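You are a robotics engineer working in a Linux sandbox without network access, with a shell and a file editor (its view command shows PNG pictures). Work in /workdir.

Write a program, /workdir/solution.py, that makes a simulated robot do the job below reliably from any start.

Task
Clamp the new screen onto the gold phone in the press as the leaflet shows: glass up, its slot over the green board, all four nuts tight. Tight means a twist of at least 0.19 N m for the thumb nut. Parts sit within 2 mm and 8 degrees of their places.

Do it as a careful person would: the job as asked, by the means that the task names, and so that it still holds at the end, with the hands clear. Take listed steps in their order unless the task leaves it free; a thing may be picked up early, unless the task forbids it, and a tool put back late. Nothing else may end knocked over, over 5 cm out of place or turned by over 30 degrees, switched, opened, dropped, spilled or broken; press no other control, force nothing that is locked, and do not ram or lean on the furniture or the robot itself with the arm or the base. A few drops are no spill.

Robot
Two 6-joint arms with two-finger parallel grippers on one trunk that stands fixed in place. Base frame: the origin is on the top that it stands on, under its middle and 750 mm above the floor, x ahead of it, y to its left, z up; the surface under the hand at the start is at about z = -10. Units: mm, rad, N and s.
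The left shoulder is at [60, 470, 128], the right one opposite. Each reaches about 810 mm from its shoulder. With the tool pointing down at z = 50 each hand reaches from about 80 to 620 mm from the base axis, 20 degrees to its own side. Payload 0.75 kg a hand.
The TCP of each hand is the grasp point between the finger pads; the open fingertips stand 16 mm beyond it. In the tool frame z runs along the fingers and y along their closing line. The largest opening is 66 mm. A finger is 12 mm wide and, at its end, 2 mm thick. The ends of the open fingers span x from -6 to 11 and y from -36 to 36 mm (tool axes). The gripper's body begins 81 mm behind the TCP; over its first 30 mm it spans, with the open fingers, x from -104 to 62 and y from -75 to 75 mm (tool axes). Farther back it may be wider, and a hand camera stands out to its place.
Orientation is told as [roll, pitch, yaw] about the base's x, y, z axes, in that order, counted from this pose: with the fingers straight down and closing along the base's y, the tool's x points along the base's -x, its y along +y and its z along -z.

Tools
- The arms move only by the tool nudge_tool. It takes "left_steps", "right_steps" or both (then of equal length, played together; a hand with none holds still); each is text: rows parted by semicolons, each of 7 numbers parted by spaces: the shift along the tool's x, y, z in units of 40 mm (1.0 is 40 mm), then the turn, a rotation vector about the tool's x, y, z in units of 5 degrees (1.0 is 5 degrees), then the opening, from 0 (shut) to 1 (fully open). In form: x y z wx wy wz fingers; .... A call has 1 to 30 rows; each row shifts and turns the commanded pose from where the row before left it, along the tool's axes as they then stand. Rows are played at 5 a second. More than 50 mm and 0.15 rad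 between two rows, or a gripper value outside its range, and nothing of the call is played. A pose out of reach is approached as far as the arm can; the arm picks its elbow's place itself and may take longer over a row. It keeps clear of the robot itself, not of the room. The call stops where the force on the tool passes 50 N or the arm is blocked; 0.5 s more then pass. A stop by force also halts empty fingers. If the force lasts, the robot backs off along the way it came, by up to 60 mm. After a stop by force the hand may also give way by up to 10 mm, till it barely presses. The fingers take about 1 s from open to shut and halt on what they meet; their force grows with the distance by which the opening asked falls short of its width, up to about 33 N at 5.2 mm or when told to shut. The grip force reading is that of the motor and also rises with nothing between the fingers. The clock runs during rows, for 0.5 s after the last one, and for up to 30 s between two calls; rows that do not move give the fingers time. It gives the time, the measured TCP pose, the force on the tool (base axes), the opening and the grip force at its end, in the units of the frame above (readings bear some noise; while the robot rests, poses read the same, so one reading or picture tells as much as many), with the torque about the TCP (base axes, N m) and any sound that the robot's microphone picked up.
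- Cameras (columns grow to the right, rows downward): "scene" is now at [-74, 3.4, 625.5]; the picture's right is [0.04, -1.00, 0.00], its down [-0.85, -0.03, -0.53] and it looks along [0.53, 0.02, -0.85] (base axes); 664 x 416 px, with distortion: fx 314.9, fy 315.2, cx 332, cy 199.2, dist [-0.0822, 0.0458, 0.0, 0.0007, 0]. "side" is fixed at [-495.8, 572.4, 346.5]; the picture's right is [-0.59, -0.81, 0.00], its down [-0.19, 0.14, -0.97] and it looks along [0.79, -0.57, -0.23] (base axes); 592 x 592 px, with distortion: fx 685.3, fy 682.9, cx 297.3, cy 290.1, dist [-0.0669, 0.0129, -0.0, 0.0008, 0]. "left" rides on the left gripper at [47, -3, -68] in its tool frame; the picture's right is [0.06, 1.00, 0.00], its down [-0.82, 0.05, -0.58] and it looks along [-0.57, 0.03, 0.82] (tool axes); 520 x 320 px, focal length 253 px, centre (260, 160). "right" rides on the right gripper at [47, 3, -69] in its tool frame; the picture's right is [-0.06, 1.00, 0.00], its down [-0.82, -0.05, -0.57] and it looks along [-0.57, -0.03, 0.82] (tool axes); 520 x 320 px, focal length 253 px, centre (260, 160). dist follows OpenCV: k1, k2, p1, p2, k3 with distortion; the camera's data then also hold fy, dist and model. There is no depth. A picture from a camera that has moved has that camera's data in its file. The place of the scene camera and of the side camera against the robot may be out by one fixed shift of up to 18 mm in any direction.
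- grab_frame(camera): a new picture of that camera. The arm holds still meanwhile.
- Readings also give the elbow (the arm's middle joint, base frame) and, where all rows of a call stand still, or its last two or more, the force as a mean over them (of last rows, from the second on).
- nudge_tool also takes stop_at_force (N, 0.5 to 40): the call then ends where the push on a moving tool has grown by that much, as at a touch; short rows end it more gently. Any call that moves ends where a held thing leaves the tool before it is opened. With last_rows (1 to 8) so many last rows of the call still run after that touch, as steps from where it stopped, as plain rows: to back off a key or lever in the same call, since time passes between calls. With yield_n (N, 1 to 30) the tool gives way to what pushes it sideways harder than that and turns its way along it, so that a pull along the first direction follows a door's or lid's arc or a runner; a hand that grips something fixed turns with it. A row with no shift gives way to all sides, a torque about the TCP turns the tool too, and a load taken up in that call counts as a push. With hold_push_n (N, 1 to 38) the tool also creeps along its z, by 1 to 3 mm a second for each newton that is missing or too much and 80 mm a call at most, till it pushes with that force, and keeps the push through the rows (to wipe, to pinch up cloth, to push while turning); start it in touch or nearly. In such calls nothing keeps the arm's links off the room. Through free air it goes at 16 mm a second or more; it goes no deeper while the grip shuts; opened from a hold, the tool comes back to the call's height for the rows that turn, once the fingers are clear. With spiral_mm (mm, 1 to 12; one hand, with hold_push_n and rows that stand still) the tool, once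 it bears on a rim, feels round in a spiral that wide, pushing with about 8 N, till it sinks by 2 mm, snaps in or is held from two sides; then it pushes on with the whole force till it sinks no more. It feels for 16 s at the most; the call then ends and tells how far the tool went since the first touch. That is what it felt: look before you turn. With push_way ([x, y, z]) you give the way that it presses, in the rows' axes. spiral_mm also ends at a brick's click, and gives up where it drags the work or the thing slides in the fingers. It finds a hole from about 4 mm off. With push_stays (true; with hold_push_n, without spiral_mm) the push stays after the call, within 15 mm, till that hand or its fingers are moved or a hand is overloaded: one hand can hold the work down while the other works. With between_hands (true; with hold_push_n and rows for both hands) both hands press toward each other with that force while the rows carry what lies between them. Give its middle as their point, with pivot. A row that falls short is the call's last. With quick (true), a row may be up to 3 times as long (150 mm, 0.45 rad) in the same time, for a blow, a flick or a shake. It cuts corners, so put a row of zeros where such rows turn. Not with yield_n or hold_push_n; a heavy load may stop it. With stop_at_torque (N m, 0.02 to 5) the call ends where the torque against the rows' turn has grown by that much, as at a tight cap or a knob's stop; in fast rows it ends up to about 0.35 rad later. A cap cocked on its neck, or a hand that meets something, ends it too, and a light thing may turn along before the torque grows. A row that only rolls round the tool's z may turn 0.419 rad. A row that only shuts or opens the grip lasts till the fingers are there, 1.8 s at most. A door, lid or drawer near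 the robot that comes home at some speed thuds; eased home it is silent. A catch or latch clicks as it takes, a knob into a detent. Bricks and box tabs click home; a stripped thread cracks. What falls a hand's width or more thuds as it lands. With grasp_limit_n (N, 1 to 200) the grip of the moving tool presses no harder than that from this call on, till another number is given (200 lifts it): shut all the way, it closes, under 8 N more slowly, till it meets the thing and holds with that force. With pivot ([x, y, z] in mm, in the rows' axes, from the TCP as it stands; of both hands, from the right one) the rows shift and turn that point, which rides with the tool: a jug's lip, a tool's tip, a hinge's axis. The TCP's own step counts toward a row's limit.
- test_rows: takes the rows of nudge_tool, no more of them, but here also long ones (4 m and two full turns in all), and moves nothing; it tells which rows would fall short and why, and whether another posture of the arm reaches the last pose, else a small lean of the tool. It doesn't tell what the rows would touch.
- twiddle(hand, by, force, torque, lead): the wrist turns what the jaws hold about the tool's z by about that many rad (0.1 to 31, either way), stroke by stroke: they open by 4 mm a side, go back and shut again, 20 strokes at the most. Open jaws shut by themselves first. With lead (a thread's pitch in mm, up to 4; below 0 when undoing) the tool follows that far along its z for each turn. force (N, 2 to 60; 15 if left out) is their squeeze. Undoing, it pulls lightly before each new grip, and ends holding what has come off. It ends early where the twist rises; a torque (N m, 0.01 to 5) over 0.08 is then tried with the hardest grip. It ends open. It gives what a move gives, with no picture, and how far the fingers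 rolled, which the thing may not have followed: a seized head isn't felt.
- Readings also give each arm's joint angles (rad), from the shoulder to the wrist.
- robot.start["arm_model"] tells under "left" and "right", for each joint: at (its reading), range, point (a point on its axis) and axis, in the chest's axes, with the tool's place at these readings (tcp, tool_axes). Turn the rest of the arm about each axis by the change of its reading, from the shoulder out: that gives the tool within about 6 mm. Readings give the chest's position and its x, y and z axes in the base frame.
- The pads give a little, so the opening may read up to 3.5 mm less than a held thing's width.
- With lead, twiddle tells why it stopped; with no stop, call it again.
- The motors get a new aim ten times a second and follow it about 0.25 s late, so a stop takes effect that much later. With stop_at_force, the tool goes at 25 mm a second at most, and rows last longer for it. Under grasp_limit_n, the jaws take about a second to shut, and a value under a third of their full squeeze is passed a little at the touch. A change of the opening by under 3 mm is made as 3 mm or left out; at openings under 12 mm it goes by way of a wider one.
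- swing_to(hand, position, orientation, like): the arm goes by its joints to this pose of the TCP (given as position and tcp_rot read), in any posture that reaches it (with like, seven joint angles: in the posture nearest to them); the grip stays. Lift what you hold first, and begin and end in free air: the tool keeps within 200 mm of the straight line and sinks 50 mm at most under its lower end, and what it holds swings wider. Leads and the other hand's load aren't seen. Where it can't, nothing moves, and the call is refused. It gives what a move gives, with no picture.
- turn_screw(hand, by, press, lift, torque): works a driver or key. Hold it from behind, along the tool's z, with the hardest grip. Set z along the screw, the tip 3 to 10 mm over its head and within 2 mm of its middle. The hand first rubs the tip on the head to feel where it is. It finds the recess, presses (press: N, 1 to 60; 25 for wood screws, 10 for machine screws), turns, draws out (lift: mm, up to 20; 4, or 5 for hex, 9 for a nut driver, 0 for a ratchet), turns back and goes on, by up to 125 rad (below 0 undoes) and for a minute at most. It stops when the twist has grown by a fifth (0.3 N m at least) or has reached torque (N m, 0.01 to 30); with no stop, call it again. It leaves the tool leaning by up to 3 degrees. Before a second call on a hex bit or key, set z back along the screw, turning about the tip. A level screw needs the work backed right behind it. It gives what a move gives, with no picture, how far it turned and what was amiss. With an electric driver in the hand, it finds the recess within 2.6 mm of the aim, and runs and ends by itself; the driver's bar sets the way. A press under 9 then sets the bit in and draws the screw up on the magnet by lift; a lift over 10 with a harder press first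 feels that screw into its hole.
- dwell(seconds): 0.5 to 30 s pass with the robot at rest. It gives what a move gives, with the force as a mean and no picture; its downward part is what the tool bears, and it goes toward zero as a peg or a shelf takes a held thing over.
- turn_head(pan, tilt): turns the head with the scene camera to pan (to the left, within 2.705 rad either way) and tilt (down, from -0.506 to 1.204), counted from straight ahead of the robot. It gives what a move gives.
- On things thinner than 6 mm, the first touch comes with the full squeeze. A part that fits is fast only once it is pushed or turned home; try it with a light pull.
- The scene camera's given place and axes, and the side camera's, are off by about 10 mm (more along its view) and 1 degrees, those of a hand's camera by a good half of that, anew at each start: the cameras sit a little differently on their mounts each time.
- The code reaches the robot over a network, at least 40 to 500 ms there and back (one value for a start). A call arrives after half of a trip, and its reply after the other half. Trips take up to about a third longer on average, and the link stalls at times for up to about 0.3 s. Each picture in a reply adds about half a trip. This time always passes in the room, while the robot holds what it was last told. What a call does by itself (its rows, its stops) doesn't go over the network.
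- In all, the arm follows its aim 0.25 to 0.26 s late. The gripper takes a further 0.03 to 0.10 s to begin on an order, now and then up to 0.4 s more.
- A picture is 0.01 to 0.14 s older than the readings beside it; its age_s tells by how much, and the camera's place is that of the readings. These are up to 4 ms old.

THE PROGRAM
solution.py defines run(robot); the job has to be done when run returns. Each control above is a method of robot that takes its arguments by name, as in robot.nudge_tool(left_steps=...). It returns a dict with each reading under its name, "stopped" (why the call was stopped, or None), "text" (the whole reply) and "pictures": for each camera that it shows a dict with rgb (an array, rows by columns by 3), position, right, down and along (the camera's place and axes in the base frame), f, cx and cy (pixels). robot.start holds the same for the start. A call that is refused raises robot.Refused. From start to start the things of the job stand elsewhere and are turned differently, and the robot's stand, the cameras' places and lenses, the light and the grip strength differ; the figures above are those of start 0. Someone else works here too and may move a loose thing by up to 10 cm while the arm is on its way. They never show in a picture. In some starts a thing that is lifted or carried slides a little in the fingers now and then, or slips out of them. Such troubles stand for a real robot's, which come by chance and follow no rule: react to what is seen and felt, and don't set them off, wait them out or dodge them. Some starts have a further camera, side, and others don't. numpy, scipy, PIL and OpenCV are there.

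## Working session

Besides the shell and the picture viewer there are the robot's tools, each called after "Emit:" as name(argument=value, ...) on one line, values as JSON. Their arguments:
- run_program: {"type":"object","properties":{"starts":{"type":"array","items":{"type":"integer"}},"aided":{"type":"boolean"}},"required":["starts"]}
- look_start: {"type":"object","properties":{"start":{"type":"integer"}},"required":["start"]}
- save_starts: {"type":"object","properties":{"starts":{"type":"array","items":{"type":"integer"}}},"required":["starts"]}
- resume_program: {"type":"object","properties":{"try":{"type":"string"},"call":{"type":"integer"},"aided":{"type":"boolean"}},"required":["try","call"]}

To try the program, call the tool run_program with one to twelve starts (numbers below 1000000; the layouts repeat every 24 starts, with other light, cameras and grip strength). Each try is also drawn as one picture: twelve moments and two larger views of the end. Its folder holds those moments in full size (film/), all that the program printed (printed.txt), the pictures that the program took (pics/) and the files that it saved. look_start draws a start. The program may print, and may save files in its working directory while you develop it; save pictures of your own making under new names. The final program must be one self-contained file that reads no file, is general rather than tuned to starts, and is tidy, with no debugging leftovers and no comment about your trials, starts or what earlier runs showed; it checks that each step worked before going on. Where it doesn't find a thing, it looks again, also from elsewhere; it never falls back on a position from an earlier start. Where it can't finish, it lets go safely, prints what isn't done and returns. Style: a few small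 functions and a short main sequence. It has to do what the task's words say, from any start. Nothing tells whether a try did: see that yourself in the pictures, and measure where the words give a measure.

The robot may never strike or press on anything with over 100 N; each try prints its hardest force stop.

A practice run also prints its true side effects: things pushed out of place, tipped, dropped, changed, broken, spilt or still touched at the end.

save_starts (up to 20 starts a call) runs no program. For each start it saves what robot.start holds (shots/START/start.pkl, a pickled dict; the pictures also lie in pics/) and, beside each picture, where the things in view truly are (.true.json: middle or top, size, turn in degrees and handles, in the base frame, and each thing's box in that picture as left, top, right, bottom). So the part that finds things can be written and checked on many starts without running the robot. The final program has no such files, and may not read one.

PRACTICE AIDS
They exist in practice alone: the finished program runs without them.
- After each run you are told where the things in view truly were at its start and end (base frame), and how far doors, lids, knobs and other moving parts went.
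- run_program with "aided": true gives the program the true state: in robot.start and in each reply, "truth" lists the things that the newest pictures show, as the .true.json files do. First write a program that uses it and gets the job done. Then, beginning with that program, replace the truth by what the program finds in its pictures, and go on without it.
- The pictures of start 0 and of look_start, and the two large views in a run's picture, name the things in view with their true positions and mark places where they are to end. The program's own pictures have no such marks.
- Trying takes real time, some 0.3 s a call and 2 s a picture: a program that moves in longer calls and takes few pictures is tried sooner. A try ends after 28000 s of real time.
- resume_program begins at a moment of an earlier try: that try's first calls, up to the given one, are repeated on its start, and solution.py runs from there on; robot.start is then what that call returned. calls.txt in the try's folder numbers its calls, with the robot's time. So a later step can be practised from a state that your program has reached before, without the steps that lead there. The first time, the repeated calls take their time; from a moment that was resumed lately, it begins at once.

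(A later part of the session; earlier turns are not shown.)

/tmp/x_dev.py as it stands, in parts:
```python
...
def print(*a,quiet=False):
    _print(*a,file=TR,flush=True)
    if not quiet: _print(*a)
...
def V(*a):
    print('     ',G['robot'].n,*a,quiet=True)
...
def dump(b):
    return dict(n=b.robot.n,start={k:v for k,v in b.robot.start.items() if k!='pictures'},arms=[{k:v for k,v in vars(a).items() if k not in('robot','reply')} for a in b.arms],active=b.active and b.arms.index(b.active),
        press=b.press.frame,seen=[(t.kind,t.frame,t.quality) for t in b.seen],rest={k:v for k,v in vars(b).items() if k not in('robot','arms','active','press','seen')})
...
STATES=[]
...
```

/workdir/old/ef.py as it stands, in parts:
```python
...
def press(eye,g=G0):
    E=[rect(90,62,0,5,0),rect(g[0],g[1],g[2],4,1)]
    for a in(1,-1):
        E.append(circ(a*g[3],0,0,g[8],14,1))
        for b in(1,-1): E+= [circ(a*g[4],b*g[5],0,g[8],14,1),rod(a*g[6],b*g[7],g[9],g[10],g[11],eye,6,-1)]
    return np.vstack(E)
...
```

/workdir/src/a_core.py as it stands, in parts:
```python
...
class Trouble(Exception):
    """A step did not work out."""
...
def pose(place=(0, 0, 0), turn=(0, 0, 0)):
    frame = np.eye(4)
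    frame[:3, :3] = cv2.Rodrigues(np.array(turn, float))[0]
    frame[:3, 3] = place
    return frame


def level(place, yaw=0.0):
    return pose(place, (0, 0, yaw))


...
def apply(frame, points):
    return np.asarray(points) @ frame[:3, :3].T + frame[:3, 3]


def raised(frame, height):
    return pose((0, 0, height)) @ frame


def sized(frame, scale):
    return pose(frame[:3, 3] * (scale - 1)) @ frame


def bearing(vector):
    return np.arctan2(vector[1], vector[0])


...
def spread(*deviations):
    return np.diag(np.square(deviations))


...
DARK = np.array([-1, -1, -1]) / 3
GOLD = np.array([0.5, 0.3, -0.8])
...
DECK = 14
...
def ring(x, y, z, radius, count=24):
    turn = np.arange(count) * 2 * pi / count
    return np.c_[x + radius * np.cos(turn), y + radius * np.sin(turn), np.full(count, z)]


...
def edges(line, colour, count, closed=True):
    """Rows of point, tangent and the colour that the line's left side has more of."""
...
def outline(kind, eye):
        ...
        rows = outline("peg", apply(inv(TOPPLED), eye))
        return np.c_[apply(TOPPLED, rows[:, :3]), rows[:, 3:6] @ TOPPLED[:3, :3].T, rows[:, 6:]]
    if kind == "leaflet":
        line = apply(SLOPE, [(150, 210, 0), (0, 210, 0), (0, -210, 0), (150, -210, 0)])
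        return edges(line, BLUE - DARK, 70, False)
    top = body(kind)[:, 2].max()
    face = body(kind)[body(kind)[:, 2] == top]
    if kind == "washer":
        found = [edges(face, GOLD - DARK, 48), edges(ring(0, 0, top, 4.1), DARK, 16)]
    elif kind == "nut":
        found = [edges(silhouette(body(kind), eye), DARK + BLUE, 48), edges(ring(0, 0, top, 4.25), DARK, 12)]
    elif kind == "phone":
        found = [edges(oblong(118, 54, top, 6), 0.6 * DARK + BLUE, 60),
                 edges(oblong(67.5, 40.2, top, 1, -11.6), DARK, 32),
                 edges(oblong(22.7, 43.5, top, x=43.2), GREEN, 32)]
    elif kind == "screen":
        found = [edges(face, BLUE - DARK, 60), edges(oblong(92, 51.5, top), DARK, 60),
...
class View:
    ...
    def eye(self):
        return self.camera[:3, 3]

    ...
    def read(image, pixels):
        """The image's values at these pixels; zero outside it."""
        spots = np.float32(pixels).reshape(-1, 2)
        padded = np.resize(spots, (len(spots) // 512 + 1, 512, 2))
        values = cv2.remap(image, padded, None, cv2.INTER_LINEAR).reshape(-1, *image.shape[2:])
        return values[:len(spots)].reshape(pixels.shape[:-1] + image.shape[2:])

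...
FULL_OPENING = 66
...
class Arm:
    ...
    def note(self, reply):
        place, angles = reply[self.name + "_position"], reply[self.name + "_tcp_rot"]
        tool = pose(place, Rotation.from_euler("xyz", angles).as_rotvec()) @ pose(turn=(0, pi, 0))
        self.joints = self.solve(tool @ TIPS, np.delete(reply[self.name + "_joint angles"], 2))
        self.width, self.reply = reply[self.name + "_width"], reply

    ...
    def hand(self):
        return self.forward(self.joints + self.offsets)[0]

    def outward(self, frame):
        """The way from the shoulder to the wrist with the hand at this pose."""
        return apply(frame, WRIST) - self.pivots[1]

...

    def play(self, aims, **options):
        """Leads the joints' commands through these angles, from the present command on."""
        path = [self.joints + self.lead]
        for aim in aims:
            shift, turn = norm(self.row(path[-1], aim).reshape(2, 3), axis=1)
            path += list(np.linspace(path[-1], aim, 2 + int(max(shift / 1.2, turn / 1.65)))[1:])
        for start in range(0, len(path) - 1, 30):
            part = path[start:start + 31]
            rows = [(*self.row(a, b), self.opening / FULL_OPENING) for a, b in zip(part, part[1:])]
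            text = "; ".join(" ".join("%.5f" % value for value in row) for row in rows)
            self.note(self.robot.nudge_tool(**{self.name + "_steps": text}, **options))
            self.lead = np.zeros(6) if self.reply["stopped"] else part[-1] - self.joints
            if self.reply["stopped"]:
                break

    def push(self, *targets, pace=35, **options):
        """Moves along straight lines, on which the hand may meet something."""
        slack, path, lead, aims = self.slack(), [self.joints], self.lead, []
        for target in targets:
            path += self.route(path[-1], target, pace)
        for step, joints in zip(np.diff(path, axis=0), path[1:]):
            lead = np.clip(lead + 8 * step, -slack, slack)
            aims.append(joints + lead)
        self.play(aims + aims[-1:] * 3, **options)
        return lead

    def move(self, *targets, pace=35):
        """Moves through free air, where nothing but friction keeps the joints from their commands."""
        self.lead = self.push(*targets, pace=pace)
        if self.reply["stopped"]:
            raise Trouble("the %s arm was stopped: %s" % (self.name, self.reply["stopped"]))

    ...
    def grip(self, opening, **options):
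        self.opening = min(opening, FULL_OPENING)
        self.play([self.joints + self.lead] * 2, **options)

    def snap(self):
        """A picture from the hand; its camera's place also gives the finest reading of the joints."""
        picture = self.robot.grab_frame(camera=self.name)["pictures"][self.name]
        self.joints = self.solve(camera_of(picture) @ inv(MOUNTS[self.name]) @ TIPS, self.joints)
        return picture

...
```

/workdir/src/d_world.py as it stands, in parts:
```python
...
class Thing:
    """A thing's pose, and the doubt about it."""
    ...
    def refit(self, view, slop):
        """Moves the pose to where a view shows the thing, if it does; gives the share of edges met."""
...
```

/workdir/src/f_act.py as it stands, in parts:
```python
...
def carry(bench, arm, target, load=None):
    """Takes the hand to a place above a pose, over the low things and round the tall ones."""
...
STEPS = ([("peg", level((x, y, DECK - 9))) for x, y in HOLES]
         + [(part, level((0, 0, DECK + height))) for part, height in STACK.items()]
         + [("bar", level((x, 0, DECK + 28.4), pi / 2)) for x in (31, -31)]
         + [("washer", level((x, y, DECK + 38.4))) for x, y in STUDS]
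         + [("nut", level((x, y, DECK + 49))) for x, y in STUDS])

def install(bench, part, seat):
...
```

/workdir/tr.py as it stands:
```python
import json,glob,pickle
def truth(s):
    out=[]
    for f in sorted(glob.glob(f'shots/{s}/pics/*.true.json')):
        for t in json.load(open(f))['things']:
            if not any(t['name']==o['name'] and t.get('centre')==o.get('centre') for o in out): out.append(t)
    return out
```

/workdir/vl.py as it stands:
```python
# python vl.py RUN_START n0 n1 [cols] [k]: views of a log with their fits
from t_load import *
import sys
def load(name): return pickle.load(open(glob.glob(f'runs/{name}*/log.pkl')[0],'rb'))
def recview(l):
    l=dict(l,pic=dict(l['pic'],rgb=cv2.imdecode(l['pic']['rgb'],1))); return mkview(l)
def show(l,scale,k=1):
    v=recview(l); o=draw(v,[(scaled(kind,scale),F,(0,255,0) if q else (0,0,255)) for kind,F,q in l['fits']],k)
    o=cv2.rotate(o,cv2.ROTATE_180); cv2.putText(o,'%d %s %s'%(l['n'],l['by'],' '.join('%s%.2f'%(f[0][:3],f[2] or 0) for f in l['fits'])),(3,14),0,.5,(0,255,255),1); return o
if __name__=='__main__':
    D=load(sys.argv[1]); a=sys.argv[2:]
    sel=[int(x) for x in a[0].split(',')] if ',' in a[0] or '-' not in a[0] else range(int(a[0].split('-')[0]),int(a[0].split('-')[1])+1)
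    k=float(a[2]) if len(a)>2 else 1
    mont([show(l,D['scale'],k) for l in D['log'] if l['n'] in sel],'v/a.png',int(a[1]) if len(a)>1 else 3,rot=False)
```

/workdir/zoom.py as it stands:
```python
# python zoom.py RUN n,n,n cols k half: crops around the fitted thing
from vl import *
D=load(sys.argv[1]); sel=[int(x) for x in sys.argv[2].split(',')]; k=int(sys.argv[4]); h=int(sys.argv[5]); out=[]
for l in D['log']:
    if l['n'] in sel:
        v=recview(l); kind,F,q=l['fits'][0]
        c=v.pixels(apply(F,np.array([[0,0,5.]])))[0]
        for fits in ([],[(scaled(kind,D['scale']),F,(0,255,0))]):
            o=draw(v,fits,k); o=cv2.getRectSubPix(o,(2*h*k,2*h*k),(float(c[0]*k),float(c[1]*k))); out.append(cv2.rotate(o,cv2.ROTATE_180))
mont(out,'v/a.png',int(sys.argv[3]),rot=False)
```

Emit:
resume_program(try="019_start17", call=535, aided=true)

```text
start 17: the program ran to its end; ended at 1000 s after 11 calls; force stops 0; side effects: press nut0 is still touched; picture: runs/021_start17/film.png
truly, at the start (base frame, mm): press base middle [283.0, -45.0, 30.0], turned -92.0 degrees; brass peg middle [339.0, 108.0, 11.0], turned -125.0 degrees; brass peg middle [177.0, -16.0, 11.0], turned -6.0 degrees; brass peg middle [386.0, -13.0, 11.0], turned -120.0 degrees; brass peg middle [84.0, 130.0, 11.0], turned -56.0 degrees; brass peg middle [468.0, 16.0, 11.0], turned -67.0 degrees; brass peg middle [115.0, -45.0, 11.0], turned -115.0 degrees; gold phone middle [129.0, -214.0, -3.0], turned -60.0 degrees; new screen middle [275.0, -284.0, 4.0], turned 15.0 degrees; blue rubber pad middle [247.0, -419.0, -4.0], turned 96.0 degrees; pressure plate middle [433.0, -466.0, -2.0], turned -107.0 degrees; red clamp bar middle [452.0, -187.0, -2.0], turned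 -178.0 degrees; red clamp bar middle [385.0, -304.0, -2.0], turned -170.0 degrees; yellow washer middle [424.0, -63.0, -4.0], turned -21.0 degrees; yellow washer middle [71.0, 138.0, -4.0], turned -25.0 degrees; yellow washer middle [132.0, 154.0, -4.0], turned 63.0 degrees
truly, at the end (base frame, mm): press base middle [283.0, -45.0, 30.0], turned -92.0 degrees; brass peg middle [285.0, 28.0, 16.0], turned -106.0 degrees; brass peg middle [323.0, 6.0, 16.0], turned 22.0 degrees; brass peg middle [242.0, -96.0, 16.0], turned -46.0 degrees; brass peg middle [319.0, -99.0, 16.0], turned -85.0 degrees; brass peg middle [280.0, -117.0, 16.0], turned -17.0 degrees; brass peg middle [246.0, 9.0, 16.0], turned -177.0 degrees; gold phone middle [283.0, -45.0, 15.0], turned -92.0 degrees; new screen middle [282.0, -45.0, 20.0], turned -93.0 degrees; blue rubber pad middle [283.0, -44.0, 24.0], turned 88.0 degrees; pressure plate middle [281.0, -43.0, 33.0], turned -92.0 degrees; red clamp bar middle [281.0, -78.0, 43.0], turned 88.0 degrees; red clamp bar middle [284.0, -13.0, 43.0], turned 88.0 degrees; yellow washer middle [234.0, -10.0, 52.0], turned -10.0 degrees; yellow washer middle [332.0, -80.0, 52.0], turned -54.0 degrees; yellow washer middle [334.0, -14.0, 52.0], turned 80.0 degrees
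nut [30.4 47.7 52.5] in hand [ -7.1   0.5 -17.2]
nut [30.4 49.2 52.6] in hand [ -3.   -1.2 -11.5]
nut [30.2 49.1 52.8] in hand [ 0.4  0.1 -3.6]
grip roll 2.709 lead 0.003 T [0.1, -0.09, -0.02] F [2.0, -3.8, 3.3] 26.2 7.9 999.3
e "<string>", line 1, in <module>
  File "solution.py", line 1233, in tw
    arm.play([arm.joints+lead+E*(-2.7-arm.joints[5])],stop_at_torque=.1); rep('turn')
    ~~~~~~~~^^^^^^^^^^^^^^^^^^^^^^^^^^^^^^^^^^^^^^^^^^^^^^^^^^^^^^^^^^^^
  File "solution.py", line 458, in play
    self.note(self.robot.nudge_tool(**{self.name + "_steps": text}, **options))
              ~~~~~~~~~~~~~~~~~~~~~^^^^^^^^^^^^^^^^^^^^^^^^^^^^^^^^^^^^^^^^^^^
  File "solution.py", line 1144, in f
    s.n+=1; o=getattr(s.r,k)(**a); G['clock']=o.get('clock'); CALLS.append((s.n,k,a,{x:y for x,y in o.items() if x not in('pictures','truth')}))
              ~~~~~~~~~~~~~~^^^^^
           ~~~~~~~~~~~~^^
Refused: row 1 steps farther than a row can; nothing moved

end: fitted 17 call 546 t 16 clock 999.3
```

```bash
cd /workdir && cat > x_tw.py <<'E'

def roll(arm,angle,step=.3,**o):
    n=int(abs(angle)/step)+1
    rows=['0 0 0 0 0 %.4f %.4f'%(np.degrees(angle/n)/5,arm.opening/66)]*n
    aim=arm.joints+arm.lead-np.eye(6)[5]*angle*arm.side
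    arm.note(arm.robot.nudge_tool(**{arm.name+'_steps':'; '.join(rows)},**o))
    arm.lead=np.zeros(6) if arm.reply['stopped'] else aim-arm.joints
def tw(b):
    seat=b.fitted[-1][1]; arm=b.active; E=np.eye(6)[5]
    nut=Thing('nut',b.scale,b.press.frame@seat@pose((0,0,2)))
    def look():
        nut.doubt=spread(1,1,5,.003,.003,.06)
        V('nut',nut.refit(arm.look(),5)); print('nut',apply(inv(b.press.frame),nut.frame[:3,3])/b.scale-(0,0,DECK),'in hand',apply(inv(arm.hand),nut.frame[:3,3]))
    def rep(tag): print(tag,'roll %.3f lead %.3f'%(arm.joints[5],arm.lead[5]),'T',arm.reply['left_wrist_torque'][2],'F',arm.reply['left_wrist_force'],arm.width,arm.reply['left_grasp_force'],arm.reply['clock'])
    look()
    t=lambda:level(nut.frame[:3,3]+(0,0,2),bearing(arm.outward(nut.frame))+2.7)
    arm.opening=26*b.scale+10
    arm.move(raised(t(),30)); arm.move(raised(t(),14)); look(); aim(arm,t(),(0,0,0),.8); arm.push(raised(arm.hand,t()[2,3]-arm.hand[2,3])); look()
    aim(arm,t(),(0,0,0),1)
    for k in range(9):
        arm.grip(0,grasp_limit_n=8)
        roll(arm,arm.joints[5]+2.7,stop_at_torque=.1); rep('turn')
        if arm.reply['stopped']: break
        arm.grip(26*b.scale+9); look()
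        roll(arm,arm.joints[5]-2.7)
    arm.grip(26*b.scale+9); look()
    roll(arm,arm.joints[5]-1); rep('back')
    arm.grip(0,grasp_limit_n=200); rep('grip')
    for k in range(20):
        roll(arm,.05); rep('step')
        if abs(arm.reply['left_wrist_torque'][2])>.45: break
    arm.grip(26*b.scale+9); look(); rep('open')
    arm.move(raised(arm.hand,30))
    raise Trouble('done')
E
./dev "stop=17,resume=('/workdir/runs/019_start17/log.pkl',535),fix='tw(b)'" x_tw.py
```

```text
1250 solution.py
```

Emit:
resume_program(try="019_start17", call=535, aided=true)

```text
start 17: the program ran to its end; ended at 1166 s after 77 calls; force stops 0; side effects: none; picture: runs/022_start17/film.png
truly, at the start (base frame, mm): press base middle [283.0, -45.0, 30.0], turned -92.0 degrees; brass peg middle [339.0, 108.0, 11.0], turned -125.0 degrees; brass peg middle [177.0, -16.0, 11.0], turned -6.0 degrees; brass peg middle [386.0, -13.0, 11.0], turned -120.0 degrees; brass peg middle [84.0, 130.0, 11.0], turned -56.0 degrees; brass peg middle [468.0, 16.0, 11.0], turned -67.0 degrees; brass peg middle [115.0, -45.0, 11.0], turned -115.0 degrees; gold phone middle [129.0, -214.0, -3.0], turned -60.0 degrees; new screen middle [275.0, -284.0, 4.0], turned 15.0 degrees; blue rubber pad middle [247.0, -419.0, -4.0], turned 96.0 degrees; pressure plate middle [433.0, -466.0, -2.0], turned -107.0 degrees; red clamp bar middle [452.0, -187.0, -2.0], turned -178.0 degrees; red clamp bar middle [385.0, -304.0, -2.0], turned -170.0 degrees; yellow washer middle [424.0, -63.0, -4.0], turned -21.0 degrees; yellow washer middle [71.0, 138.0, -4.0], turned -25.0 degrees; yellow washer middle [132.0, 154.0, -4.0], turned 63.0 degrees
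truly, at the end (base frame, mm): press base middle [282.0, -44.0, 30.0], turned -92.0 degrees; brass peg middle [285.0, 29.0, 16.0], turned -107.0 degrees; brass peg middle [324.0, 7.0, 16.0], turned 12.0 degrees; brass peg middle [241.0, -95.0, 16.0], turned -46.0 degrees; brass peg middle [318.0, -99.0, 16.0], turned -85.0 degrees; brass peg middle [279.0, -117.0, 16.0], turned -17.0 degrees; brass peg middle [246.0, 10.0, 16.0], turned -177.0 degrees; gold phone middle [282.0, -45.0, 15.0], turned -92.0 degrees; new screen middle [283.0, -45.0, 20.0], turned -94.0 degrees; blue rubber pad middle [284.0, -45.0, 26.0], turned 86.0 degrees; pressure plate middle [282.0, -45.0, 35.0], turned -94.0 degrees; red clamp bar middle [280.0, -76.0, 46.0], turned 88.0 degrees; red clamp bar middle [283.0, -12.0, 46.0], turned 88.0 degrees; yellow washer middle [232.0, -10.0, 49.0], turned -11.0 degrees; yellow washer middle [331.0, -78.0, 59.0], turned -55.0 degrees; yellow washer middle [333.0, -13.0, 60.0], turned 81.0 degrees
0.6 -2. ]
turn roll -2.686 lead -0.018 T 0.13 F [0.8, -0.7, -0.6] 26.2 5.5 1062.4
nut [29.6 48.5 49.3] in hand [-2.5  0.4 -2. ]
turn roll -2.683 lead -0.026 T 0.11 F [2.6, -6.4, 1.8] 26.2 4.2 1078.4
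nut [29.6 49.  47.4] in hand [-0.6  0.6 -3. ]
turn roll -2.679 lead -0.022 T 0.11 F [4.1, -10.0, 1.3] 26.2 5.2 1095.0
nut [29.6 48.8 46.6] in hand [ 0.   0.7 -2.7]
turn roll -2.688 lead -0.018 T 0.11 F [2.1, -3.3, 0.4] 26.2 5.1 1112.2
nut [29.9 48.8 45.2] in hand [-3.   1.3 -3.6]
   !! stopped 585 nudge_tool stopped in row 17 (left hand): the torque grew by the amount asked; the commanded pose is now the measured one
turn roll -2.030 lead 0.000 T -0.2 F [1.7, -2.6, 0.8] 25.0 5.8 1128.9
nut [30.9 49.  45. ] in hand [ 7.3  0.6 -4.4]
back roll 0.996 lead 0.002 T -0.1 F [-1.6, 2.5, -0.2] 36.2 0.1 1135.0
grip roll 1.001 lead -0.003 T -0.08 F [1.3, -2.1, -0.2] 25.9 30.3 1136.7
step roll 0.969 lead -0.020 T 0.18 F [-2.0, 1.6, 0.4] 25.9 29.8 1137.9
step roll 0.916 lead -0.018 T 0.18 F [0.7, -5.7, 0.1] 25.9 30.2 1139.1
step roll 0.870 lead -0.021 T 0.16 F [1.4, -8.3, 1.5] 25.9 29.8 1140.3
step roll 0.821 lead -0.023 T 0.17 F [-1.4, -1.5, -0.2] 25.9 30.2 1141.6
step roll 0.772 lead -0.024 T 0.22 F [-3.5, 7.3, -0.6] 25.9 30.7 1143.1
step roll 0.719 lead -0.020 T 0.18 F [-1.5, -0.9, 0.5] 25.9 29.8 1144.3
step roll 0.667 lead -0.018 T 0.21 F [-2.1, 0.4, -0.4] 25.9 29.3 1145.4
step roll 0.618 lead -0.020 T 0.18 F [-2.2, 0.4, -0.3] 25.9 29.7 1146.6
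step roll 0.565 lead -0.016 T 0.19 F [-3.2, 3.5, 0.0] 25.9 29.9 1147.8
step roll 0.521 lead -0.022 T 0.19 F [-2.6, 2.2, -0.4] 25.9 29.6 1149.1
step roll 0.468 lead -0.020 T 0.23 F [-2.3, 1.9, -0.7] 25.9 30.0 1150.5
step roll 0.419 lead -0.020 T 0.17 F [-0.9, -3.2, 0.3] 25.9 29.6 1151.7
step roll 0.372 lead -0.024 T 0.22 F [-0.9, -5.0, 0.1] 25.9 30.1 1152.9
step roll 0.320 lead -0.021 T 0.19 F [-1.7, -1.6, -0.1] 25.9 29.4 1154.1
step roll 0.269 lead -0.021 T 0.22 F [-2.2, -0.4, 0.2] 25.9 29.9 1155.3
step roll 0.221 lead -0.022 T 0.19 F [-2.1, -1.7, -1.1] 25.9 29.7 1156.6
step roll 0.176 lead -0.027 T 0.23 F [-0.2, -5.0, 0.1] 25.9 30.2 1157.8
step roll 0.124 lead -0.025 T 0.2 F [-0.6, -5.4, 0.4] 25.9 29.7 1159.0
step roll 0.075 lead -0.026 T 0.19 F [-0.5, -4.1, -0.3] 25.9 30.0 1160.2
step roll 0.027 lead -0.029 T 0.2 F [-1.1, -3.3, -0.3] 25.9 30.4 1161.4
nut [31.6 48.  44. ] in hand [-3.6 -3.  -4.5]
open roll 0.012 lead -0.014 T 0.17 F [1.0, -5.9, 1.1] 36.8 0.0 1163.0
   TROUBLE 612 tw done
end: fitted 17 call 612 t 439 clock 1165.9
```

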